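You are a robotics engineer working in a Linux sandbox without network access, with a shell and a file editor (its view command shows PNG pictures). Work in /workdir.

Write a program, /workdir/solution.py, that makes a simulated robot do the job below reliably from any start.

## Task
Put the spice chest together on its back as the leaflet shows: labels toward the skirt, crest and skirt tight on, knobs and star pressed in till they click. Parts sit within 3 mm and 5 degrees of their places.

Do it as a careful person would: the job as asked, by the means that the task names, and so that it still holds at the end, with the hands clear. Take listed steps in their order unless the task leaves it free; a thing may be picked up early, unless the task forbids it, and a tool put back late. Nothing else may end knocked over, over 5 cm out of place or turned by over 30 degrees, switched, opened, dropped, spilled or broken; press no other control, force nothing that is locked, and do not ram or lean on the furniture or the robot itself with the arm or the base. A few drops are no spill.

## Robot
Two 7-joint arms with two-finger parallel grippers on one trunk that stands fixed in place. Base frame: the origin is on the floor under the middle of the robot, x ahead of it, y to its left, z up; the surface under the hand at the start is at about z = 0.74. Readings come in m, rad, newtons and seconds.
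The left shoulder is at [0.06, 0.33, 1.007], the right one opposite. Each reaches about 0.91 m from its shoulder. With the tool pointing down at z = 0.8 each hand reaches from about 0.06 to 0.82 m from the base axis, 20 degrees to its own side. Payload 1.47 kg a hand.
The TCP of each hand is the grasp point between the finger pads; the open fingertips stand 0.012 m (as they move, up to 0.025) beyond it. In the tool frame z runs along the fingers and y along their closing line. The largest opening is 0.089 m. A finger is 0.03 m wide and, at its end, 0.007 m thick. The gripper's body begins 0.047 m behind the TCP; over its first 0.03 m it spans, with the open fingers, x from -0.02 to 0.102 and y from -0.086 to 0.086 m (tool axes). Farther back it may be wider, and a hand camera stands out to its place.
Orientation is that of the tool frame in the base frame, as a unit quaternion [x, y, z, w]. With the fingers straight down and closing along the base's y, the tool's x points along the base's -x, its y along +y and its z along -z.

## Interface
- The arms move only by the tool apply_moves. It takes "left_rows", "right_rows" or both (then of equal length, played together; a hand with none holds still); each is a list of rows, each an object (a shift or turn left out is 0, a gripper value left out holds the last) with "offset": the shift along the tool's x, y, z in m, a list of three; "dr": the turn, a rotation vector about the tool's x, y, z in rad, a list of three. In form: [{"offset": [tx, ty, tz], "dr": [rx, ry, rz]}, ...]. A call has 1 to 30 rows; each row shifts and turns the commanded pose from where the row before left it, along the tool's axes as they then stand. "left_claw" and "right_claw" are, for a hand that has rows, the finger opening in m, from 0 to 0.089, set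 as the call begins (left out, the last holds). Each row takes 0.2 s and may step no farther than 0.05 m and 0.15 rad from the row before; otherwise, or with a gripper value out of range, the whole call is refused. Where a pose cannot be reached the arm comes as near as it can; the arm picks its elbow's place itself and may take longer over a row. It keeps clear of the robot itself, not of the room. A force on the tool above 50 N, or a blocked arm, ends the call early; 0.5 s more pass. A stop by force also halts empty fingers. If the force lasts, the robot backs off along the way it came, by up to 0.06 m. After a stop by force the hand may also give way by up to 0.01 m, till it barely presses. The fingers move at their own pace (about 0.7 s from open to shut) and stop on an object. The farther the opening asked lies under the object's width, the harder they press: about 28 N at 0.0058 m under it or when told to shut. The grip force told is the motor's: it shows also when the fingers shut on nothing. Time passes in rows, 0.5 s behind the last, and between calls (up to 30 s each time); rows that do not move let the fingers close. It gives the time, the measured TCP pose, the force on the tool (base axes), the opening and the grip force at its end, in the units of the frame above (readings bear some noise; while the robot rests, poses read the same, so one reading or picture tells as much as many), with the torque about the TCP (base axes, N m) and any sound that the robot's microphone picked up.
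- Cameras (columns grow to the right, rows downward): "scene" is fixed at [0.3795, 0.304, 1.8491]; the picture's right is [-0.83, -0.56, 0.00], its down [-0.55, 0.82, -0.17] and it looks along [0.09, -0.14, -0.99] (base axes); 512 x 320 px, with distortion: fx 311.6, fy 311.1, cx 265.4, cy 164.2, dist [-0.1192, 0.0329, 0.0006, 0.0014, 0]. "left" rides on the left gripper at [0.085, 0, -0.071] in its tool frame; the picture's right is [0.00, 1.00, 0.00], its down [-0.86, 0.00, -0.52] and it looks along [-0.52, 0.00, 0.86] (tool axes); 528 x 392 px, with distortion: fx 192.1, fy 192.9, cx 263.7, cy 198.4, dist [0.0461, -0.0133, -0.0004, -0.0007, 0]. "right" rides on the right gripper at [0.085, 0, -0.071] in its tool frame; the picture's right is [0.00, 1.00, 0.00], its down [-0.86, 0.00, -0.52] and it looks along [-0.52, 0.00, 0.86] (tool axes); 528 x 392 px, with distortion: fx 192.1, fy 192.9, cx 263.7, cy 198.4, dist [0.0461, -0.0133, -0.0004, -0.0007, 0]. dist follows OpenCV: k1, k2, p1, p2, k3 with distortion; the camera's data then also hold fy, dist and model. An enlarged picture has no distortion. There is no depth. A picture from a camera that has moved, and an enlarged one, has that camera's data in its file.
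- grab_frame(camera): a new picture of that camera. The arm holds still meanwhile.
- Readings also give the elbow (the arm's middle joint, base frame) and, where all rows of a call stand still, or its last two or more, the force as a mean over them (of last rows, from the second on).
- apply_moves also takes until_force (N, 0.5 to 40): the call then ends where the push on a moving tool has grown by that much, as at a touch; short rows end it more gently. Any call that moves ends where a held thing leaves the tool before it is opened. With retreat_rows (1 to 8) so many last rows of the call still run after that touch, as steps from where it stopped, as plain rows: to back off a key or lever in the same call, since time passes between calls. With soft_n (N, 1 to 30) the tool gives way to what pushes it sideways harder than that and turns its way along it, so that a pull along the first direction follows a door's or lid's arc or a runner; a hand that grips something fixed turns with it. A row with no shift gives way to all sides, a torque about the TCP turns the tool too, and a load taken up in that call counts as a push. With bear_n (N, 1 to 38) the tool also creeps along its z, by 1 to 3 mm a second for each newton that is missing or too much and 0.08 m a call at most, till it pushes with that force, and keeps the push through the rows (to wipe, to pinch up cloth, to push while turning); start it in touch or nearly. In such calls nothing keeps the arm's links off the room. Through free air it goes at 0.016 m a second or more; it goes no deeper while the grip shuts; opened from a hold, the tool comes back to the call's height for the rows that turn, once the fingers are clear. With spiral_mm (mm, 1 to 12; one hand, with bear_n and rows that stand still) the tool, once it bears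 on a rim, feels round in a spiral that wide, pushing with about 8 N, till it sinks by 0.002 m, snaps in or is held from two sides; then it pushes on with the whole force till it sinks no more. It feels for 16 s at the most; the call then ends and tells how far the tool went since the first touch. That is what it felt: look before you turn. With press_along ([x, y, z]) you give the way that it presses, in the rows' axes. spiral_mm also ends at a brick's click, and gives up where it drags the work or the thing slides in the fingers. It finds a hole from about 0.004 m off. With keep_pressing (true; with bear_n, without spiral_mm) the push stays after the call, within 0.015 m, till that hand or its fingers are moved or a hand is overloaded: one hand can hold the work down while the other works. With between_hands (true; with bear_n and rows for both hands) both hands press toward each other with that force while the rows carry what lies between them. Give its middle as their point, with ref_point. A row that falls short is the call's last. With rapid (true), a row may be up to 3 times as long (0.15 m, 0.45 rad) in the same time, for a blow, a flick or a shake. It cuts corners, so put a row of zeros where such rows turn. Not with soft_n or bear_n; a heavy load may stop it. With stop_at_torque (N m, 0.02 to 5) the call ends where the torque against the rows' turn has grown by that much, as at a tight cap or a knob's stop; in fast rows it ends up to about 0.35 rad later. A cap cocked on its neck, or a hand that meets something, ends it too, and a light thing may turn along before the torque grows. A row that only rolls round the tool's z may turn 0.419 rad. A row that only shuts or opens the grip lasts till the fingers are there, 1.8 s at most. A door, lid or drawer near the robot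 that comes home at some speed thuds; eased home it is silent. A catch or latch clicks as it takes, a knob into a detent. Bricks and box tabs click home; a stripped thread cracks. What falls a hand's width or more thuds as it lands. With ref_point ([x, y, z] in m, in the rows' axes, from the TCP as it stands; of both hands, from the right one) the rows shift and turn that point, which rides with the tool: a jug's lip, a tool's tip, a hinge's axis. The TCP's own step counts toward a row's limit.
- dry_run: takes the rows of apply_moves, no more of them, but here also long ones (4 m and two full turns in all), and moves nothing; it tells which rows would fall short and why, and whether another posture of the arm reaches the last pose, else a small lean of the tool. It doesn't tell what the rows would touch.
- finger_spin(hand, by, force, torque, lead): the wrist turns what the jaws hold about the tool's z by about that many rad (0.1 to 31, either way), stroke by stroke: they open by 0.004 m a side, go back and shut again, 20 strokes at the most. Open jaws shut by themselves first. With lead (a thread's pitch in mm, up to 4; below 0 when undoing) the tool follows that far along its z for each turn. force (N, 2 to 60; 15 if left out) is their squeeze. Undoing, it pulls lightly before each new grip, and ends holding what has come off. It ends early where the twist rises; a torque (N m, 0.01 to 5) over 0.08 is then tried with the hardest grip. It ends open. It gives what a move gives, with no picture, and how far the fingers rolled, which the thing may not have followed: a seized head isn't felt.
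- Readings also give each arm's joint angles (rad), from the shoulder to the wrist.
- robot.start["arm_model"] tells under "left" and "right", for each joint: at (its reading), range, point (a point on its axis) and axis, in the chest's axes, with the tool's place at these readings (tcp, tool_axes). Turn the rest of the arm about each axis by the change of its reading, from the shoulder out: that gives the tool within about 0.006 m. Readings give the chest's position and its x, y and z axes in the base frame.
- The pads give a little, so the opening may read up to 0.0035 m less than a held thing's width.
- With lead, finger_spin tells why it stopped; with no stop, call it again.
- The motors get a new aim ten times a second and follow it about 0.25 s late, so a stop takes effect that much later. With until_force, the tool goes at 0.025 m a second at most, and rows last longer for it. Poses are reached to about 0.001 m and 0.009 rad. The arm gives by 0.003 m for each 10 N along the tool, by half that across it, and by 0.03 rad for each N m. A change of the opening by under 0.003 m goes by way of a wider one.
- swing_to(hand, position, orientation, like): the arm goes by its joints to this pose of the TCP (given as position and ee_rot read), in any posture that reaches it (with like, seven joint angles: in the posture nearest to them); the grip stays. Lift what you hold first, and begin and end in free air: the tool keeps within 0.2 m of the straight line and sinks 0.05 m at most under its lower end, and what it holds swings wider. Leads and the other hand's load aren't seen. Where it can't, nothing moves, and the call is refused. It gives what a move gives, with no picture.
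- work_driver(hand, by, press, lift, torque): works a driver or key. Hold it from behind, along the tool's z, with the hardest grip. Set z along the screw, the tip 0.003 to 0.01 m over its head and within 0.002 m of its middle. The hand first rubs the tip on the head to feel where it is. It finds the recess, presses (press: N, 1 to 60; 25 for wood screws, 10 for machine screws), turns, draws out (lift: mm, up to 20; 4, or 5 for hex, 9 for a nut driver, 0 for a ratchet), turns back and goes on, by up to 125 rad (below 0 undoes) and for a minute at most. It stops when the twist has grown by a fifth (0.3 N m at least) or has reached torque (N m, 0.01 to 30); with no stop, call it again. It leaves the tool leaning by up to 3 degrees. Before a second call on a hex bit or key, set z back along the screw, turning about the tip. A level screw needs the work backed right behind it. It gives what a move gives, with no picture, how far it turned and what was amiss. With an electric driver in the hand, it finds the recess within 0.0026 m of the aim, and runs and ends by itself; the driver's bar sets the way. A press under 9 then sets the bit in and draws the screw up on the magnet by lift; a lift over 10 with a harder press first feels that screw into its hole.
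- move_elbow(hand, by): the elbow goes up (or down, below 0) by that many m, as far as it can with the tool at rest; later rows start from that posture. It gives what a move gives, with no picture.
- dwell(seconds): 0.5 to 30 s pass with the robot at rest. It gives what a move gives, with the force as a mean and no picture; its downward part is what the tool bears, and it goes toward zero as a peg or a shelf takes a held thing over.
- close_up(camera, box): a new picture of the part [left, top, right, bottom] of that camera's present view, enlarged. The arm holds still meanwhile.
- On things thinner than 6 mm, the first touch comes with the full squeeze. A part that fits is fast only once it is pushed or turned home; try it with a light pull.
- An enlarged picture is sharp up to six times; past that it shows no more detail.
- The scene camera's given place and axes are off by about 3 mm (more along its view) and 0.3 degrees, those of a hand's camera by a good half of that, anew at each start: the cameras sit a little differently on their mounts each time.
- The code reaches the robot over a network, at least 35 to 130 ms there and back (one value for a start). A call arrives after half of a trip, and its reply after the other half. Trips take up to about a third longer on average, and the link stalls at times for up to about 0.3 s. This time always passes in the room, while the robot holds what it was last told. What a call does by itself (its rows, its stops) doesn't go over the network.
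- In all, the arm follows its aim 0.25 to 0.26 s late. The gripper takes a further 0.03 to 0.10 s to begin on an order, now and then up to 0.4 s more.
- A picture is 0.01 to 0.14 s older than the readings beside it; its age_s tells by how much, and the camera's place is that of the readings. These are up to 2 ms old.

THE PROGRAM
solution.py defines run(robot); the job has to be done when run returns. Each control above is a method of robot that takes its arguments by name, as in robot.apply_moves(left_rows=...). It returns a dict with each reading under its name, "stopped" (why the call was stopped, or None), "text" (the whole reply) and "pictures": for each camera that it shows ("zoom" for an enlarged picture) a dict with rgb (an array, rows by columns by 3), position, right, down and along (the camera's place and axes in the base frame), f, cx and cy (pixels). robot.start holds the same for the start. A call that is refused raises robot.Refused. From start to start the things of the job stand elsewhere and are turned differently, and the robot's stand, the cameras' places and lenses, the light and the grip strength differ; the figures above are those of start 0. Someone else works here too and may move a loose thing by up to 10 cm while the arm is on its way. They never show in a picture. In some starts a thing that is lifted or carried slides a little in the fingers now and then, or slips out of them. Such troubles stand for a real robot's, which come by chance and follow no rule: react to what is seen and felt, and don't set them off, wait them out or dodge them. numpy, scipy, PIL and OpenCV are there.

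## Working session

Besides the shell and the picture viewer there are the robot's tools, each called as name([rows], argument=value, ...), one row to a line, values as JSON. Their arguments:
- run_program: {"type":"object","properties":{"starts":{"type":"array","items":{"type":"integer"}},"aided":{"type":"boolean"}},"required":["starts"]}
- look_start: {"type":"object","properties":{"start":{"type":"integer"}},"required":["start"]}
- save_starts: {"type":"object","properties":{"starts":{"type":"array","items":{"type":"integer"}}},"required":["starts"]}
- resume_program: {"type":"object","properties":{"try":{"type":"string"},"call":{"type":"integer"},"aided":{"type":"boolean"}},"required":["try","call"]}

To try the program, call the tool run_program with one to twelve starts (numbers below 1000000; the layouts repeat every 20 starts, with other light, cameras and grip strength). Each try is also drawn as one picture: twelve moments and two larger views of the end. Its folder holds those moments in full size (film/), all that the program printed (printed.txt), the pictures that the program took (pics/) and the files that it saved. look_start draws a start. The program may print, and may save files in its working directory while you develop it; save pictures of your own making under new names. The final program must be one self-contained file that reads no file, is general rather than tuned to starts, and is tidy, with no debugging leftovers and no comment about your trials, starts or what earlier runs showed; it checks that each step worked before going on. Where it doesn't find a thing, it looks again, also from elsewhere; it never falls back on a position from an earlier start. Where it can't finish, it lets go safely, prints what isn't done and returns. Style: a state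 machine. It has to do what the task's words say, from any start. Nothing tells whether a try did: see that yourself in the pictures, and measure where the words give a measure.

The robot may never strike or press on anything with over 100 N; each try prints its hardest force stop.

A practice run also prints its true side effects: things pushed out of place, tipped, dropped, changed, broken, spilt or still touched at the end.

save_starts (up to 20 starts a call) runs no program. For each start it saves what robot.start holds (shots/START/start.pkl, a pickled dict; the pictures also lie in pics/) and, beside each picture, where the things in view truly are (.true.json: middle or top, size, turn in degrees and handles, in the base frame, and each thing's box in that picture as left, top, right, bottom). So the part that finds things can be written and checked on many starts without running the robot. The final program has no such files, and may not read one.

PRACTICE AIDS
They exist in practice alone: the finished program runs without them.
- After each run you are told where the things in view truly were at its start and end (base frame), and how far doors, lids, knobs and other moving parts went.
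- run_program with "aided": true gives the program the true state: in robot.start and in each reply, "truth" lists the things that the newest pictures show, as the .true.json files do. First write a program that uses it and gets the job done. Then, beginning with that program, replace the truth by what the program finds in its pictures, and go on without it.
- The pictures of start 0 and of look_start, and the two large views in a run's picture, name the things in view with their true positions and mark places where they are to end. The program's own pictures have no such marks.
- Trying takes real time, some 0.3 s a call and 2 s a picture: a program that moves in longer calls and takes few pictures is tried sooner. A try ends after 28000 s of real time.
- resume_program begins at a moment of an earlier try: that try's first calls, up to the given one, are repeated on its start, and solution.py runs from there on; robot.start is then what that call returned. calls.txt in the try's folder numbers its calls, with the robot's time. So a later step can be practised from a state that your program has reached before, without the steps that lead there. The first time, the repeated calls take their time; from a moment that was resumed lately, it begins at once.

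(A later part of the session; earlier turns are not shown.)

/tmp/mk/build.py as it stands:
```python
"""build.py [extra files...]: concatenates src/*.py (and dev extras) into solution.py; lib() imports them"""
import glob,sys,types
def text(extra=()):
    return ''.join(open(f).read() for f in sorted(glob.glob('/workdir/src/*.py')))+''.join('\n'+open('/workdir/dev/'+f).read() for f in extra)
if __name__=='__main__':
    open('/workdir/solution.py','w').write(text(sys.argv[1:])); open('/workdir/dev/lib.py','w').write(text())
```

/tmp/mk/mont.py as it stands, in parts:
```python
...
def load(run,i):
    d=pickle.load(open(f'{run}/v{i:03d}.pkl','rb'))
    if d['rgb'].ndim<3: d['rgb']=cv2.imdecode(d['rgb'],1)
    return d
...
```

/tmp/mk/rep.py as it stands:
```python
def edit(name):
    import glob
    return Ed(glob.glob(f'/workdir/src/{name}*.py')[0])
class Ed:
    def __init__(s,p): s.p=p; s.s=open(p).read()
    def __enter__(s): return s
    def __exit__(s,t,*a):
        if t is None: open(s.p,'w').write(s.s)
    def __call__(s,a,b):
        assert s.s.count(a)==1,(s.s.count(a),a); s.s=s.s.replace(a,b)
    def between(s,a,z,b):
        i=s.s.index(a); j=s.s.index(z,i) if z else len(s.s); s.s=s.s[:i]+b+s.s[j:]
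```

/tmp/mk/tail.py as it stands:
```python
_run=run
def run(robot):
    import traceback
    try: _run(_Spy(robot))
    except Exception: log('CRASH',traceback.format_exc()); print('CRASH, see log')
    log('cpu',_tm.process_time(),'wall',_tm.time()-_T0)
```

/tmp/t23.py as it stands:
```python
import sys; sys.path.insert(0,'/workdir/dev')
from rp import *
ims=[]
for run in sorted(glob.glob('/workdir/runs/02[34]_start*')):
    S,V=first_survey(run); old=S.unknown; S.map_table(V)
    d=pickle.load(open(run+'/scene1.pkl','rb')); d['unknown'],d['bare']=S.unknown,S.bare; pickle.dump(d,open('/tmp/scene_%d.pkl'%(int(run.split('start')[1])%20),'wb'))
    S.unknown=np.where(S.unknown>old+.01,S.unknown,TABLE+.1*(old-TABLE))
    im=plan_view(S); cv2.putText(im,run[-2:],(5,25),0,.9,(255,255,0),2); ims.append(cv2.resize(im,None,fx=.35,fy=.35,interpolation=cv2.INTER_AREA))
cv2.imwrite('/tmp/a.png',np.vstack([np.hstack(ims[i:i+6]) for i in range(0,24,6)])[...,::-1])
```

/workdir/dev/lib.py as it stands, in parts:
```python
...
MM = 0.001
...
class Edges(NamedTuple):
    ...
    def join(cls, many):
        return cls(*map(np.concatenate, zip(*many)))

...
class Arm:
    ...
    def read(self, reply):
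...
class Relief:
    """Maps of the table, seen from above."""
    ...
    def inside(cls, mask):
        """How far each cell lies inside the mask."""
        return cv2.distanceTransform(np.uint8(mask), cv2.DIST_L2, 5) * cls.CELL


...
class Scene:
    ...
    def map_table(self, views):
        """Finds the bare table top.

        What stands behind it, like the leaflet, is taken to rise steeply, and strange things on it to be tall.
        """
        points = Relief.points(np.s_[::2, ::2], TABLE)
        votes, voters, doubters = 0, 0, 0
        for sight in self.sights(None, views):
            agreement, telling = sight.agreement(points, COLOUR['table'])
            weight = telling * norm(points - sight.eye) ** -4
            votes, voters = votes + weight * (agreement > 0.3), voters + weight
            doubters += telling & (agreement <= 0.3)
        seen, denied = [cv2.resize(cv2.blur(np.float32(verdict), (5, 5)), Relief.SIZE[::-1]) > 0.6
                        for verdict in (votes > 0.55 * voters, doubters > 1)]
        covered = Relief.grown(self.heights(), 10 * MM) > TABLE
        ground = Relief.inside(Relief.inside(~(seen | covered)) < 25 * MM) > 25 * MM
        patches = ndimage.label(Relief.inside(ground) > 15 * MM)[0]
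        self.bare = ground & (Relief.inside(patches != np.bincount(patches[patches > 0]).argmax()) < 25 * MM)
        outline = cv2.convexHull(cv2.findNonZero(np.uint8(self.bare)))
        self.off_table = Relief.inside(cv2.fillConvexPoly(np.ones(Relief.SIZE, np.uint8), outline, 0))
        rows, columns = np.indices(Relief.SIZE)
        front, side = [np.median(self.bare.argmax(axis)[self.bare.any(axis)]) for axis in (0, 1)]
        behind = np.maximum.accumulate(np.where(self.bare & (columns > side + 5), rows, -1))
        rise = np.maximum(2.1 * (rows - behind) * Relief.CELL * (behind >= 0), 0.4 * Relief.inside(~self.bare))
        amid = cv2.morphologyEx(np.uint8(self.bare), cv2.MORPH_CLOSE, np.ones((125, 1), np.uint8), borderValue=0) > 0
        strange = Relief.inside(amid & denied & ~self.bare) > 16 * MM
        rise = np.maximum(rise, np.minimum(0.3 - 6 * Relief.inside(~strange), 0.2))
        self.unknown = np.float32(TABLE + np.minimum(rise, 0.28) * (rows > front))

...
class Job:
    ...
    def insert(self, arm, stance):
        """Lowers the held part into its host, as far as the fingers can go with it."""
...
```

View /tmp/a.png

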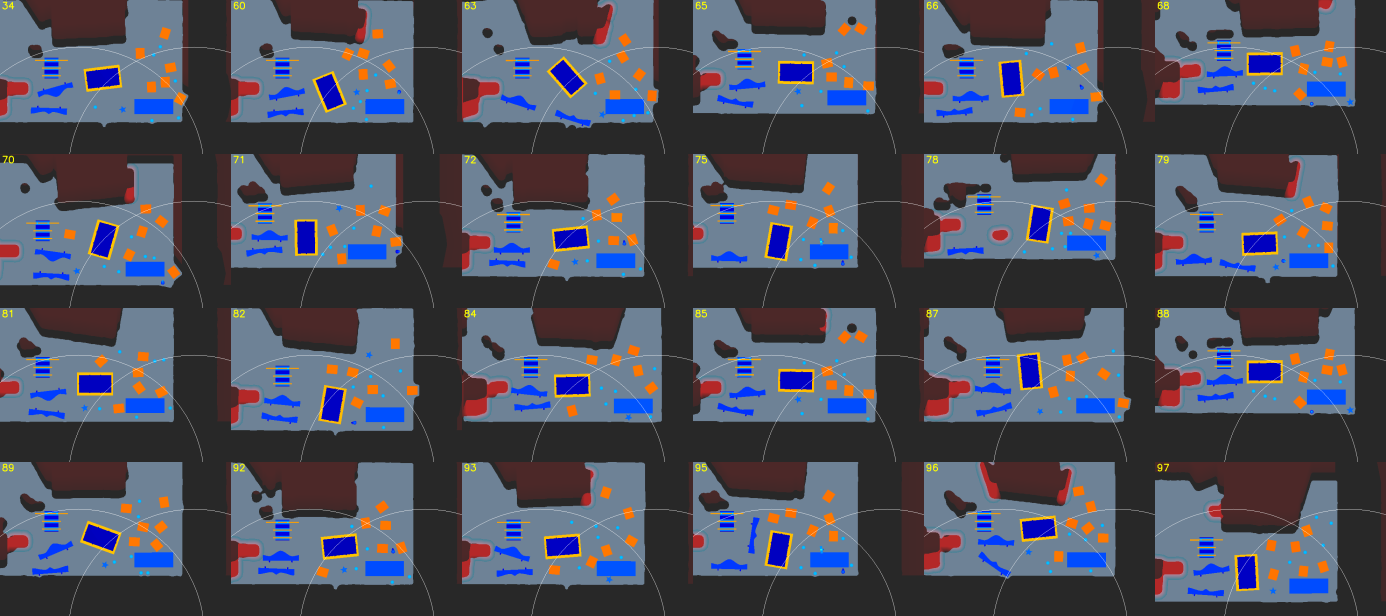

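```bash
cd /workdir; grep -h "first hunt" runs/023_start78/log.txt; grep -c "" runs/023_start78/log.txt; grep -n "crest" runs/023_start78/log.txt | head -5 | cut -c1-120; cat > /tmp/e2.py <<'E'
import sys; sys.path.insert(0,'/workdir/dev')
from rep import *
with edit('60') as r:
    r('''        strange = Relief.inside(amid & denied & ~self.bare) > 16 * MM
        rise = np.maximum(rise, np.minimum(0.3 - 6 * Relief.inside(~strange), 0.2))
''','''        strange = cv2.morphologyEx(np.uint8(amid & denied & ~self.bare), cv2.MORPH_OPEN, np.ones((15, 55), np.uint8)) > 0
        rise = np.maximum(rise, 0.2 - 5 * Relief.inside(~strange))
''')
E
python /tmp/e2.py; python dev/build.py dbg.py tail.py; python /tmp/t23.py; sed -n 60,120p dev/mock.py | cut -c1-260
```

```text
[  38 c24]     first hunt; missing [] tipped []
[  38 c24]     first hunt; missing [] tipped []
467
5:[  38 c24] NUDGE crest
9:[  68 c31] SETBACK crest : it had to be pushed free
10:[  68 c31] SEARCH crest
11:[  74 c35]     found crest (649.9 410.1 740.1 100.5 0.0)
81:[ 186 c111] APPROACH crest
            if room[Relief.cells(P)].min()<.006 or np.hypot(p[0]-.06,abs(p[1])-.33)>(.865 if t in S.drawers else .83): continue
            if all(norm(t.middle-u.middle)>t.shape.radius+u.shape.radius+.02 or norm(P[:,None,:2]-place(u.frame,np.r_[u.shape.edges[::2,0],u.shape.faces[:,0]])[:,:2]).min()>(.006 if u is S.stand else .02) and Relief.depth(S.heights([t]),P)<.001 for u in S.stan
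        else: return layout(n+20000)
    return {**d,'frames':[t.local for t in S.things]}
def trial(n):
    d=layout(n); R=Fake(n); J=R.job=Job(R); S=J.scene
    def map_table(views): S.bare,S.unknown=d['bare'],d['unknown']
    def review(views,region=None):
        for t in S.things:
            if t.frame is None and t in LAST: t.put(LAST[t])
    LAST={}; _lost=J.lost
    def lost(t,why): LAST[t]=t.frame; return _lost(t,why)
    J.lost=lost; J.adopt=lambda v: None; J.PATIENCE=3
    def hunt_lost(views,region=None,but=()):
        if not J.surveys:
            for t,f in zip(S.things,d['frames']):
                t.local=f
                if f is None and t in S.knobs: print('  missing',t.name); J.done.add(t); S.knobs.remove(t); S.pegs.remove(t)
    S.map_table,S.review,S.hunt_lost,S.adjust=map_table,review,hunt_lost,lambda *a: None
    S.confirm=S.identify=lambda t,v: True; S.is_turned=lambda t,v: False
    S.refit=lambda t,v,frame=None,**k: Fit(t.frame,1,1)
    S.fit_in_hand=lambda t,v,tool: Fit(t.frame,1,1)
    lib.calibrate=lambda *a: True
    moves=[]; cpu=collections.Counter()
    for st in State:
        def wrapper(f=getattr(J,st.name.lower()),st=st):
            R.now=st.name; t0=time.process_time()
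            if st is State.PLACE:
                c=J.stance; moves.append(f"{J.part.name.split()[0]}{'' if c.spot in J.goals else '*'}:{c.arm.side[0]}{round(lean(c.tool@DOWN)/DEG) or ''}"+(f"^{c.lift*1000:.0f}" if c.lift else ''))
            if st is State.NUDGE: moves.append('NUDGE '+J.part.name)
            if st is State.GRIP: c=J.stance; moves.append(f"<{round(lean(c.tool@DOWN)/DEG) or ''}"+(f"/{c.spot.cost:.1f}" if c.spot.cost else '')+'>')
            try: return f()
            finally:
                dt=time.process_time()-t0; cpu[st.name]+=dt
                if V and (dt>1 or sys.argv[2]=='vv'): print('   ',st.name,J.part and J.part.name,round(dt,1))
        setattr(J,st.name.lower(),wrapper)
    try: J.run()
    except Exception: traceback.print_exc(limit=-4)
    print(n,'time',round(R.t),'calls',R.calls,'pics',R.pics,'cpu',{k:round(v) for k,v in cpu.items() if v>2}); print('  ',' '.join(moves).replace('> ','>').replace('<>',''))
    for w in R.warn[:6]: print('   !',w)
    if len(R.warn)>6: print('   ! ...',len(R.warn))
    return J
if __name__=='__main__':
    for n in (range(*map(int,sys.argv[1].split(':'))) if ':' in sys.argv[1] else map(int,sys.argv[1].split(','))): trial(n); sys.stdout.flush()
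```

View /tmp/a.png

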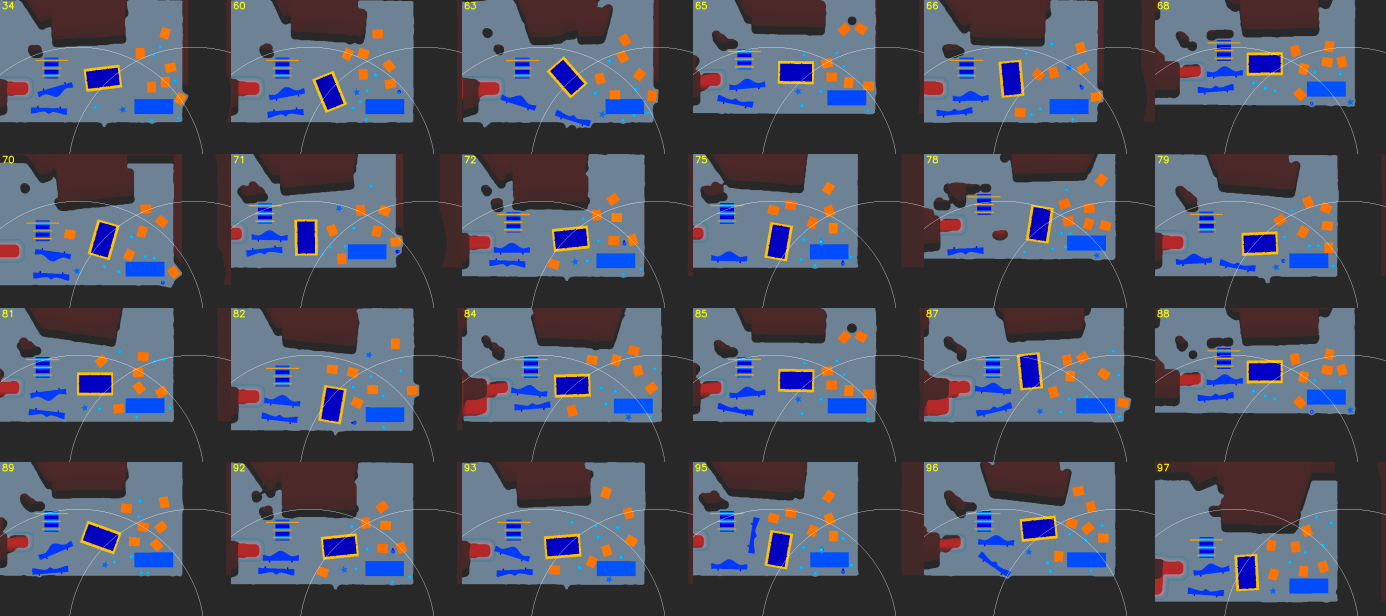

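```bash
cd /workdir/dev; python - <<'E'
import pickle,numpy as np
for k in range(20):
    d=pickle.load(open(f'scenes/{k}.pkl','rb')); n=pickle.load(open(f'/tmp/scene_{k}.pkl','rb'))
    c=int((d['frames'][1][1,3]+.05+.8)/.002)
    d['unknown'][:,c:]=np.maximum(d['unknown'][:,c:],n['unknown'][:,c:]); pickle.dump(d,open(f'scenes/{k}.pkl','wb'))
E
(python mock.py 0:20:2 > /tmp/m1.txt 2>&1 &) ; (python mock.py 1:20:2 > /tmp/m2.txt 2>&1 &) ; cd ..; cat src/20_kinematics.py src/30_shapes.py src/45_calibration.py; awk 'length>120 {c[FILENAME]++} END{for(f in c) print f,c[f]}' src/*.py; python -m pyflakes --version; python -m vulture --version
```

```text
# ---------------------------------------------------------------------------------------------
# Kinematics
# ---------------------------------------------------------------------------------------------

class Chain:
    """Forward and inverse kinematics of one arm, for stacks of postures or poses."""

    JOINT_MARGIN = 0.15
    WRIST_REACH, FULL_REACH = 0.638, 0.6475     # from shoulder to wrist: with a margin, and stretched out
    UNDER_WRIST = np.array([(x, y, -62) for x in range(-60, 61, 20) for y in range(-60, 61, 20) if np.hypot(x, y) < 65]) * MM

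    def __init__(self, start, side):
        model = start['arm_model'][side]
        chest = pose(start['chest position'], np.transpose(start['chest axes']))
        self.at = np.array(model['at'])
        self.limits = np.array(model['range']).T
        self.points = place(chest, np.array(model['point']))
        self.axes = unit(rotate(chest, np.array(model['axis'])))
        axes = Rotation.from_matrix(np.transpose(model['tool_axes'])).as_matrix()
        self.tool = chest @ pose(model['tcp'], axes)
        self.shoulder = self.points[0]
        self.sense = np.sign(self.axes[0, 2])

    def forward(self, joints):
        """Tool poses, and the points and axes of all joints."""
        frame, points, axes = np.eye(4), [], []
        for i, (point, axis) in enumerate(zip(self.points, self.axes)):
            frame = frame @ pose(point) @ turn(axis, joints[..., i] - self.at[i]) @ pose(-point)
            points.append(frame[..., :3, :3] @ point + frame[..., :3, 3])
            axes.append(frame[..., :3, :3] @ axis)
        return frame @ self.tool, np.stack(points, -2), np.stack(axes, -2)

    def under_wrist(self, joints):
        """Points on the underside of the wrist, which hangs low when the tool leans outward."""
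        return self.forward(joints)[1][..., 5, None, :] + self.UNDER_WRIST

    def stretch(self, tools):
        """Rough distance from the shoulder to the wrist, as a share of what the arm can span."""
        along = tools[..., :3, 2]
        flange = tools[..., :3, 3] - 0.247 * along - self.shoulder
        forearm = unit(flange) - 0.35 * Z
        outward = unit(forearm - np.sum(forearm * along, -1, keepdims=True) * along)
        return norm(flange - 0.076 * outward) / self.WRIST_REACH

    def solve(self, tools, reach=WRIST_REACH):
        """Postures with the elbow up for a stack of tool poses, and which of them are good."""
        offset = tools[:, :3, 3] - self.shoulder
        azimuth = np.arctan2(offset[:, 1], offset[:, 0])
        side = tools[:, :3, 1]
        yaw = np.arctan2(side[:, 0], -side[:, 1])
        outward = np.sum(tools[:, :2, 2] * unit(offset[:, :2]), -1)
        joints = np.zeros((len(tools), 7))
        joints[:, 0] = self.sense * azimuth
        joints[:, 3] = 1.2
        joints[:, 5] = 1.2 - 1.5 * np.arcsin(np.clip(outward, -1, 1))
        joints[:, 6] = -self.sense * wrap(yaw - azimuth)
        upright = np.array([0, 0, 0.5, 0, 0.15, 0, 0])
        for step in range(22):
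            tool, points, axes = self.forward(joints)
            spin = untwist(tools @ inverse(tool))[:, 3:]
            error = np.concatenate([tools[:, :3, 3] - tool[:, :3, 3], 0.3 * spin], -1)
            rows = np.concatenate([np.cross(axes, tool[:, None, :3, 3] - points), 0.3 * axes], -1)
            columns = np.swapaxes(rows, 1, 2)
            pull = -upright * joints * (step < 16)
            wanted = error[..., None] - columns @ pull[..., None]
            change = pull + (rows @ np.linalg.solve(columns @ rows + 1e-4 * np.eye(6), wanted))[..., 0]
            joints += change / np.maximum(1, np.abs(change).max(-1, keepdims=True) / 0.4)
        joints[:, 6] = wrap(joints[:, 6])
        inside = (joints > self.limits[0] + self.JOINT_MARGIN) & (joints < self.limits[1] - self.JOINT_MARGIN)
        span = norm(points[:, 4] - self.shoulder)
        good = (inside.all(-1) & (norm(error) < 0.5 * MM) & (span < reach) & (span > 0.19)
                & (np.abs(joints[:, 2]) < 0.9) & (np.abs(joints[:, 4]) < 1.9))
        return joints, good


# ---------------------------------------------------------------------------------------------
# Shapes: everything is a union of convex solids, written down in millimetres
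# ---------------------------------------------------------------------------------------------

class Solid:
    """The convex hull of some points. A decal is only a mark on another solid's surface."""

    def __init__(self, points, colour, decal=False):
        self.hull = ConvexHull(np.asarray(points, float) * MM)
        self.planes = np.unique(self.hull.equations.round(6), axis=0)
        self.colour, self.decal = colour, decal

    def moved(self, frame):
        return Solid(place(frame, self.hull.points) / MM, self.colour, self.decal)

    def contains(self, points):
        return (points @ self.planes[:, :3].T + self.planes[:, 3] < 1e-6).all(-1)

    def edges(self, spacing):
        """Rows of point, tangent and the normals of the two faces that meet there."""
        hull, rows = self.hull, []
        for face, neighbours in enumerate(hull.neighbors):
            for corner, other in enumerate(neighbours):
                first, second = hull.equations[[face, other], :3]
                if face < other and first @ second < 0.9999:
                    a, b = hull.points[np.delete(hull.simplices[face], corner)]
                    count = int(norm(b - a) / spacing + 0.7)
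                    rows += [[a + (b - a) * (i + 0.5) / count, unit(b - a), first, second] for i in range(count)]
        return np.reshape(rows, (-1, 4, 3))

    def faces(self, area, random):
        """Rows of point and normal, each for that much of the surface."""
        corners = self.hull.points[self.hull.simplices]
        sizes = norm(np.cross(corners[:, 1] - corners[:, 0], corners[:, 2] - corners[:, 0])) / 2
        face = np.searchsorted(np.cumsum(sizes), np.arange(area / 2, sizes.sum(), area))
        points = np.einsum('nk,nkj->nj', random.dirichlet(np.ones(3), len(face)), corners[face])
        return np.stack([points, self.hull.equations[face, :3]], 1)


def box(x, y, z, colour, decal=False):
    """A box from three ranges; a single number stands for the range from minus to plus that."""
    ranges = [(-r, r) if np.isscalar(r) else r for r in (x, y, z)]
    return Solid(list(itertools.product(*ranges)), colour, decal)


def prism(outline, z, colour):
    return Solid([(x, y, height) for x, y in outline for height in z], colour)


def lathe(profile, colour, centre=(0, 0, 0), axes=(X, Y, Z), sides=20, decal=False):
    """A solid of revolution from (radius, height) pairs."""
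    angles = np.arange(sides) * 2 * np.pi / sides
    points = [(r * np.cos(a), r * np.sin(a), height) for r, height in profile for a in angles]
    return Solid(np.array(points) @ np.array(axes) + centre, colour, decal)


def hole(x, y, z, radius):
    return lathe([(radius, 0), (radius, 0.2)], 'any', (x, y, z), sides=10, decal=True)


class Body:
    """A union of solids that rays can be cast at."""

    def __init__(self, solids):
        bulk = [solid for solid in solids if not solid.decal]
        self.planes = np.concatenate([solid.planes for solid in bulk]).astype(np.float32)
        self.first_plane = np.cumsum([0] + [len(solid.planes) for solid in bulk[:-1]])
        self.tints = np.array([COLOUR[solid.colour] for solid in bulk])
        points = np.concatenate([solid.hull.points for solid in bulk])
        self.corners = points[ConvexHull(points).vertices]
        self.middle = (points.min(0) + points.max(0)) / 2
        self.radius = norm(points - self.middle).max()

    def pierce(self, origins, directions, margin=0.0):
        """Where each ray enters each solid (grown by the margin); infinite where it misses."""
        normals = self.planes[:, :3].T
        height = np.float32(origins) @ normals + (self.planes[:, 3] - np.float32(margin))
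        rate = np.float32(directions) @ normals
        rate = np.where(np.abs(rate) < 1e-7, np.float32(1e-7), rate)
        at = -height / rate
        enter = np.maximum.reduceat(np.where(rate < 0, at, -np.inf), self.first_plane, -1)
        leave = np.minimum.reduceat(np.where(rate > 0, at, np.inf), self.first_plane, -1)
        return np.where((enter < leave) & (leave > 0), enter, np.inf)

    def shows(self, points, eye):
        """Which points of its surface the body doesn't hide from the eye."""
        return np.isinf(self.pierce(points, eye - points, -0.15 * MM)).all(-1)


class Shape(Body):
    """A body with the samples that it is recognised by. Its first solid has its main colour."""

    def __init__(self, solids, spacing):
        super().__init__(solids)
        self.solids, self.spacing, self.colour = solids, spacing, solids[0].colour
        random = np.random.default_rng(0)
        area = sum(solid.hull.area for solid in solids) / 500
        edges, faces = [], []
        for solid in solids:
            others = [other for other in solids if other is not solid]

            def in_the_open(points):
                return ~np.any([other.contains(points) for other in others] + [np.zeros(len(points), bool)], 0)

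            rows = solid.edges(spacing * MM)
            point, _, first, second = np.swapaxes(rows, 0, 1)
            edges.append(rows[in_the_open(point + 0.1 * MM * (first - 0.3 * second))
                              & in_the_open(point + 0.1 * MM * (second - 0.3 * first))])
            rows = solid.faces(area, random)
            faces.append(rows[in_the_open(rows[:, 0] + 0.1 * MM * rows[:, 1])])
        tints = [COLOUR[solid.colour] for solid in solids]
        self.edges, self.edge_tints = np.concatenate(edges), np.repeat(tints, [len(rows) for rows in edges])
        self.faces, self.face_tints = np.concatenate(faces), np.repeat(tints, [len(rows) for rows in faces])
        self.sharp = np.sum(self.edges[:, 2] * self.edges[:, 3], -1) < 0.9
        self.heart = self.faces[self.face_tints == COLOUR[self.colour], 0].mean(0)

    def joined(self, pieces):
        """This shape together with others, given as pairs of shape and pose."""
        return Shape(self.solids + [solid.moved(frame) for shape, frame in pieces for solid in shape.solids],
                     self.spacing)


# Colours as (log brightness, log red over green, log blue over green), less those of the table
# top: mean and spread.
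PALETTE = {
    'table': ((-0.15, 0.00, 0.00), (0.35, 0.045, 0.045)),
    'dark': ((-0.95, 0.19, -0.11), (0.30, 0.060, 0.060)),
    'wood': ((-0.10, 0.40, -0.44), (0.35, 0.060, 0.090)),
    'red': ((-0.50, 1.00, -0.19), (0.30, 0.150, 0.100)),
    'yellow': ((-0.15, 0.44, -0.97), (0.30, 0.070, 0.150)),
    'green': ((-0.27, -0.04, -0.36), (0.30, 0.060, 0.070)),
    'blue': ((-0.42, -0.11, 0.32), (0.30, 0.080, 0.080)),
    'cream': ((0.30, 0.21, -0.20), (0.30, 0.050, 0.075)),
    'brown': ((-0.48, 0.47, -0.35), (0.25, 0.060, 0.060)),
}
COLOUR = {name: index for index, name in enumerate([*PALETTE, 'any'])}

CASE_TOP = 62 * MM
CASE_FLOOR = 6 * MM
CASE_SIDE, CASE_INSIDE = 65 * MM, 50 * MM
GROOVE = 31.7 * MM
CELL_X, CELL_Y = 63.4 * MM, 26.5 * MM
DRAWER_HEIGHT = 68 * MM
BOARD_THICKNESS = 16 * MM
PEG = 8 * MM


def case_shape():
    solids = [box(102.5, 65, (0, 6), 'dark')]
    for s in (-1, 1):
        solids += [box(102.5, (53 * s, 65 * s), (6, 62), 'dark'), box((94.8 * s, 102.5 * s), 53, (6, 62), 'dark')]
        solids += [box(x, (50 * s, 53 * s), (6, 61.7), 'dark') for x in ((-94.8, -35.1), 28.3, (35.1, 94.8))]
        solids += [box((91.8 * s, 94.8 * s), y, (6, 61.7), 'dark') for y in ((-50, -3.4), (3.4, 50))]
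    return Shape(solids, 6)


def long_divider_shape():
    teeth = [box(x, 3, (28, 56), 'wood') for x in ((-94, -35.3), 28.1, (35.3, 94))]
    return Shape([box(94, 3, (0, 28), 'wood')] + teeth, 4)


def short_divider_shape():
    legs = [box((3.5 * s, 53 * s), 3, (0, 28), 'wood') for s in (-1, 1)]
    return Shape([box(53, 3, (28, 56), 'wood')] + legs, 3)


CREST_OUTLINE = [(0, 56), (5, 55.4), (10, 53.9), (20, 49), (40, 35), (50, 29), (60, 25), (68, 24), (80, 26.3),
                 (102.5, 31.2)]
SKIRT_OUTLINE = [(0, 33.8), (5, 31.3), (15, 24.5), (20, 22), (27, 21), (40, 22.3), (60, 26.5), (80, 32), (92, 34.3),
                 (102.5, 35)]


def board_shape(profile, marks=()):
    """A crest or skirt from one half of its outline; the origin is mid the edge with the dowels."""
    outline = [(-x, y) for x, y in profile[:0:-1]] + profile
    strips = [prism([(a[0], 0), (b[0], 0), b, a], (0, 16), 'dark') for a, b in zip(outline, outline[1:])]
    dowels = [lathe([(3.1, 0), (3.1, 8.5), (2, 10)], 'wood', (x, 0, 8), (X, Z, -Y), sides=12) for x in (-64, 64)]
    return Shape(strips + dowels + list(marks), 4)


def drawer_shape(colour):
    """A drawer on its back, with the label toward its -y."""
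    tray = [(s * (27.9 - inset), y, z) for s in (-1, 1) for inset, z in ((2.2, 0), (0, 4.5), (0, 56))
            for y in (-22.7 + inset, 20.7 - inset)]
    rails = [box((24 * s, 27.9 * s), (20.7, 22.7), (12, 56), 'wood') for s in (-1, 1)]
    marks = [box(20, (-22.2, -11.2), (68, 68.2), 'cream', decal=True), hole(0, 4, 68, 5)]
    return Shape([box(30, 25, (56, 68), colour), Solid(tray, 'wood')] + rails + marks, 3)


def peg_solid():
    return lathe([(2.3, 0), (3.4, 1.5), (3.4, 8)], 'wood', sides=12)


def knob_shape():
    head = lathe([(5.5, 12.5), (9.7, 16), (9.7, 24.5), (6, 28)], 'dark')
    return Shape([head, lathe([(6.75, 8), (5.5, 12.5)], 'dark'), peg_solid()], 1.5)


def star_shape():
    outline = [(r * np.sin(a), r * np.cos(a)) for r, a in zip([21, 9.5] * 5, np.arange(10) * 36 * DEG)]
    points = [prism([outline[i - 1], outline[i], outline[i + 1]], (8, 20), 'cream') for i in range(0, 10, 2)]
    return Shape([prism(outline[1::2], (8, 20), 'cream')] + points + [peg_solid()], 1.8)


RACK_SLOTS = (44, 0, -44)
RACK_DEPTH = 14 * MM


def rack_shape():
    rails = [box(40, (slot + 3.5 * s, slot + 11 * s), (8, 22), 'wood') for slot in RACK_SLOTS for s in (-1, 1)]
    return Shape([box(40, 58, (0, 8), 'wood')] + rails, 6)


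STAND_HOLES = [(0, 75)] + [(x, y) for y in (8, -40, -88) for x in (25, -25)]
STAND_TOP = 18 * MM


def stand_shape():
    return Shape([box(42, 110, (0, 18), 'wood')] + [hole(x, y, 18, 4) for x, y in STAND_HOLES], 4)


def fingertip(width):
    """How far the fingertips stand beyond the TCP at that opening."""
    return np.sqrt(0.056 ** 2 - (width / 2 - 0.009) ** 2) - 0.031


def finger_solids(width):
    pad, tip = width / 2 / MM, fingertip(width) / MM
    solids = []
    for s in (-1, 1):
        knuckle = [(x, s * y, z) for x in (-11, 11) for y in (pad, pad + 17) for z in (tip - 55, tip - 40)]
        link = [(x, s * y, z) for x in (-14, 14) for y, z in ((50 + 0.82 * pad, tip - 63), (50 + 0.82 * pad, tip - 75), (30, -70))]
        solids += [box(16, (s * pad, s * (pad + 7)), (tip - 40, tip), 'any'),
                   box(7.5, (s * pad, s * (pad + 13)), (tip - 45, tip - 10), 'any'), Solid(knuckle + link, 'any')]
    return solids


def palm_solids():
    return [box(21, 50, (-75, -47), 'any'), box(34, 52, (-150, -75), 'any'), box((68, 103), 18, (-90, -53), 'any'),
            box((30, 100), 20, (-150, -90), 'any'), lathe([(45, -150), (48, -290)], 'any', sides=8)]


class Hand(Body):
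    """The gripper with its camera at one opening, and points on it for checking clearances."""

    known = {}

    def __init__(self, width):
        fingers, palm = finger_solids(width), palm_solids()
        super().__init__(fingers + palm)
        self.finger_points = self.wire(fingers, 6 * MM)
        self.palm_points = self.wire(palm, 18 * MM)

    @staticmethod
    def wire(solids, spacing):
        return np.concatenate([np.r_[solid.edges(spacing)[:, 0], solid.hull.points] for solid in solids])

    @classmethod
    def at(cls, width):
        key = round(width / MM)
        if key not in cls.known:
            cls.known[key] = cls(key * MM)
        return cls.known[key]


def learn_table_colour(lens, views):
    for tolerance in (0.15, 0.08, 0.05):
        tones = np.concatenate([view.table_tones(lens.table, tolerance) for view in views])
        if len(tones) > 1000:
            lens.table = np.median(tones, 0)


def table_matches(views):
    """Marks on the table top found in two views each: rows of the two views' numbers and the two pixels."""
    half, search = 13, 15
    middle = np.mean([view.frame[:2, 3] for view in views], 0)
    steps = np.arange(-380, 380) * MM
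    plane = np.stack(np.broadcast_arrays(middle[0] + steps, middle[1] + steps[:, None], TABLE), -1)
    photos, masks = [], []
    for view in views:
        pixels = view.project(plane)[0]
        light = sample(view.tones()[..., 0], pixels)
        photos.append(cv2.GaussianBlur(light, (0, 0), 1.0) - cv2.GaussianBlur(light, (0, 0), 4.0))
        steep = norm(plane[..., :2] - view.frame[:2, 3]) < 1.3 * (view.frame[2, 3] - TABLE)
        bare = np.uint8((Sight(view, []).agreement(plane, COLOUR['table'])[0] > 0) & steep)
        bare = cv2.morphologyEx(bare, cv2.MORPH_CLOSE, np.ones((9, 9), np.uint8))
        bare[:half + search], bare[-half - search:], bare[:, :half + search], bare[:, -half - search:] = 0, 0, 0, 0
        masks.append(cv2.erode(bare, np.ones((2 * half + 7,) * 2, np.uint8)))
    matches = []
    for a, b in itertools.permutations(range(len(views)), 2):
        marks = cv2.goodFeaturesToTrack(photos[a], 40, 0.03, 14, mask=masks[a] & masks[b], blockSize=9)
        for u, v in [] if marks is None else marks[:, 0].astype(int):
            reach = half + search
            likeness = cv2.matchTemplate(photos[b][v - reach:v + reach + 1, u - reach:u + reach + 1],
                                         photos[a][v - half:v + half + 1, u - half:u + half + 1], cv2.TM_CCOEFF_NORMED)
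            row, column = np.unravel_index(likeness.argmax(), likeness.shape)
            if likeness.max() < 0.7 or not (0 < row < 2 * search and 0 < column < 2 * search):
                continue
            lines = likeness[row, column - 1:column + 2], likeness[row - 1:row + 2, column]
            fine = [(low - high) / (2 * (low - 2 * top + high) - 1e-9) for low, top, high in lines]
            moved = plane[v, u] + np.r_[np.array([column, row]) - search + fine, 0] * MM
            matches.append([a, b, *views[a].project(plane[v, u])[0], *views[b].project(moved)[0]])
    return np.reshape(matches, (-1, 6))


def calibrate(lens, views):
    """Finds how a hand camera sits on its mount, so that its views agree about the table top."""
    learn_table_colour(lens, views)
    matches = table_matches(views)
    if len(matches) < 30:
        return
    given = np.array([view.given for view in views])[matches[:, :2].astype(int)]
    rays = np.array([[views[int(a)].local_rays(pixels[:2]), views[int(b)].local_rays(pixels[2:])]
                     for a, b, *pixels in matches])

    def disagreement(error):
        frames = given @ twist(error * MM)
        way = np.einsum('...ij,...j->...i', frames[..., :3, :3], rays)
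        spots = frames[..., :2, 3] + way[..., :2] * (TABLE - frames[..., 2, 3:]) / way[..., 2:]
        return np.r_[(spots[:, 0] - spots[:, 1]).ravel() / MM, 0.05 * error]

    error = np.zeros(6)
    for scale in (2.0, 0.35):
        error = least_squares(disagreement, error, loss='cauchy', f_scale=scale).x
    lens.error = twist(error * MM)
    for view in views:
        view.cache.clear()
src/60_scene.py 5
src/55_parts.py 2
src/40_vision.py 1
src/30_shapes.py 1
src/70_pilot.py 1
src/65_planner.py 9
src/80_job.py 3
src/20_kinematics.py 1
python3.13: No module named pyflakes
python3.13: No module named vulture
```

```bash
cd /workdir; awk 'length>120 {print FILENAME":"FNR": "$0}' src/*.py; cat > dev/unused.py <<'E'
import ast,glob,collections,re
src=''.join(open(f).read() for f in sorted(glob.glob('/workdir/src/*.py')))
t=ast.parse(src); loads=collections.Counter(); stores=set()
for n in ast.walk(t):
    if isinstance(n,ast.Name): (loads.update([n.id]) if isinstance(n.ctx,ast.Load) else stores.add(n.id))
    if isinstance(n,ast.Attribute): (loads.update([n.attr]) if isinstance(n.ctx,ast.Load) else stores.add(n.attr))
    if isinstance(n,(ast.FunctionDef,ast.ClassDef)): stores.add(n.name)
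    if isinstance(n,ast.alias): stores.add(n.asname or n.name)
print(sorted(s for s in stores if not loads[s]))
for f in ast.walk(t):
    if isinstance(f,ast.FunctionDef):
        L={n.id for n in ast.walk(f) if isinstance(n,ast.Name) and isinstance(n.ctx,ast.Load)}
        S={n.id for n in ast.walk(f) if isinstance(n,ast.Name) and not isinstance(n.ctx,ast.Load)}|{a.arg for a in f.args.args}
        if S-L-{'_','self','cls'}: print(f.name,S-L-{'_','self','cls'})
E
python dev/unused.py
```

```text
src/20_kinematics.py:12:     UNDER_WRIST = np.array([(x, y, -62) for x in range(-60, 61, 20) for y in range(-60, 61, 20) if np.hypot(x, y) < 65]) * MM
src/30_shapes.py:234:         link = [(x, s * y, z) for x in (-14, 14) for y, z in ((50 + 0.82 * pad, tip - 63), (50 + 0.82 * pad, tip - 75), (30, -70))]
src/40_vision.py:161:                                     motions.T @ (weight * np.sum(pull * miss, -1) / mass) - (change + step) / slack ** 2)
src/55_parts.py:61:     grips = (pinches((0, 2, 14), 37.9, (0, 180), 0, 4) + pinches((0, 2, 17), 37.9, (0, 180), (-15, 0, 15), 3.5, cost=0.1)
src/55_parts.py:83: PUSHES = [fingertip_push(yaw + half, cost) for half in (0, 180) for yaw, cost in ((90, 0), (80, 0.3), (100, 0.3), (0, 0.3))]
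src/60_scene.py:69:         self.dividers, self.boards, self.pegs = [self.long, *self.shorts], [self.crest, self.skirt], [self.star, *self.knobs]
src/60_scene.py:126:         strange = cv2.morphologyEx(np.uint8(amid & denied & ~self.bare), cv2.MORPH_OPEN, np.ones((15, 55), np.uint8)) > 0
src/60_scene.py:132:         return [Sight(view, [(other.shape, frame) for other, frame in {**others, **view.loads}.items() if other is not thing])
src/60_scene.py:197:         """The best fit of a thing that has fallen against another one round a point, given its best level pose there."""
src/60_scene.py:256:         """The best fit of a thing within a centimetre of where it should be. None if the views don't show that place."""
src/65_planner.py:119:         self.is_start, self.is_stop, self.is_goal = np.repeat(np.eye(3, dtype=bool), [len(starts), len(stops), len(goals)], 1)
src/65_planner.py:156:             lift[these], cost[these] = self.surroundings.clearance(tools[these], width, min(width + spot.room, Arm.WIDEST))
src/65_planner.py:162:                 cost[these] += np.where(self.surroundings.reaches(arm, both, spot.reach).reshape(2, -1).all(0), 0, np.inf)
src/65_planner.py:247:                      room=room + 0.045 * abs(share) * most * DEG, reach=Chain.FULL_REACH if racked else Chain.WRIST_REACH)
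src/65_planner.py:291:                      for x, y in STAND_HOLES for spin in turn(Z, np.arange(0, 72, 24 if part is scene.star else 72) * DEG)]
src/65_planner.py:346:             points = np.stack(np.meshgrid(np.linspace(left, right, 12), np.linspace(near, end, 8), 0), -1).reshape(-1, 3)
src/65_planner.py:354:         passed = self.blockers(scene.case.frame @ twist(moves * np.array([0.25, 0.5, 0.75])[:, None, None]), [CASE_ZONE])
src/65_planner.py:358:                                    + np.interp(norm((sites[:, :3, 3] - arm.chain.shoulder)[:, :2]), (0.64, 0.78), (0, 0.8))
src/65_planner.py:361:             costs += np.max([1.2 * (under[thing] & (~staying | (thing in scene.boards))), in_lane, np.minimum(handing_over, 0.8)], 0)
src/70_pilot.py:65:             camera = shift(x - abs(aside[0]), y + aside[1], z) @ turn(Z, heading * DEG + 0.7 * np.sin(round_number)) @ DOWN
src/80_job.py:240:         known = sorted((part for part in parts if part.frame is not None), key=lambda part: norm(part.middle - case.middle))
src/80_job.py:250:                 blocking = self.planner.blockers(case.frame, self.planner.lane(part), scene.boards if self.lined_up(part) else [part])
src/80_job.py:430:         """Sets the divider's lower edge on the rim of the case, where it swivels level and shows how far it has slid."""
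['CASE_INSIDE', '_', '__post_init__', 'approach', 'carry', 'choose', 'hand_over', 'inspect', 'is_stop', 'nudge', 'press', 'recover']
```

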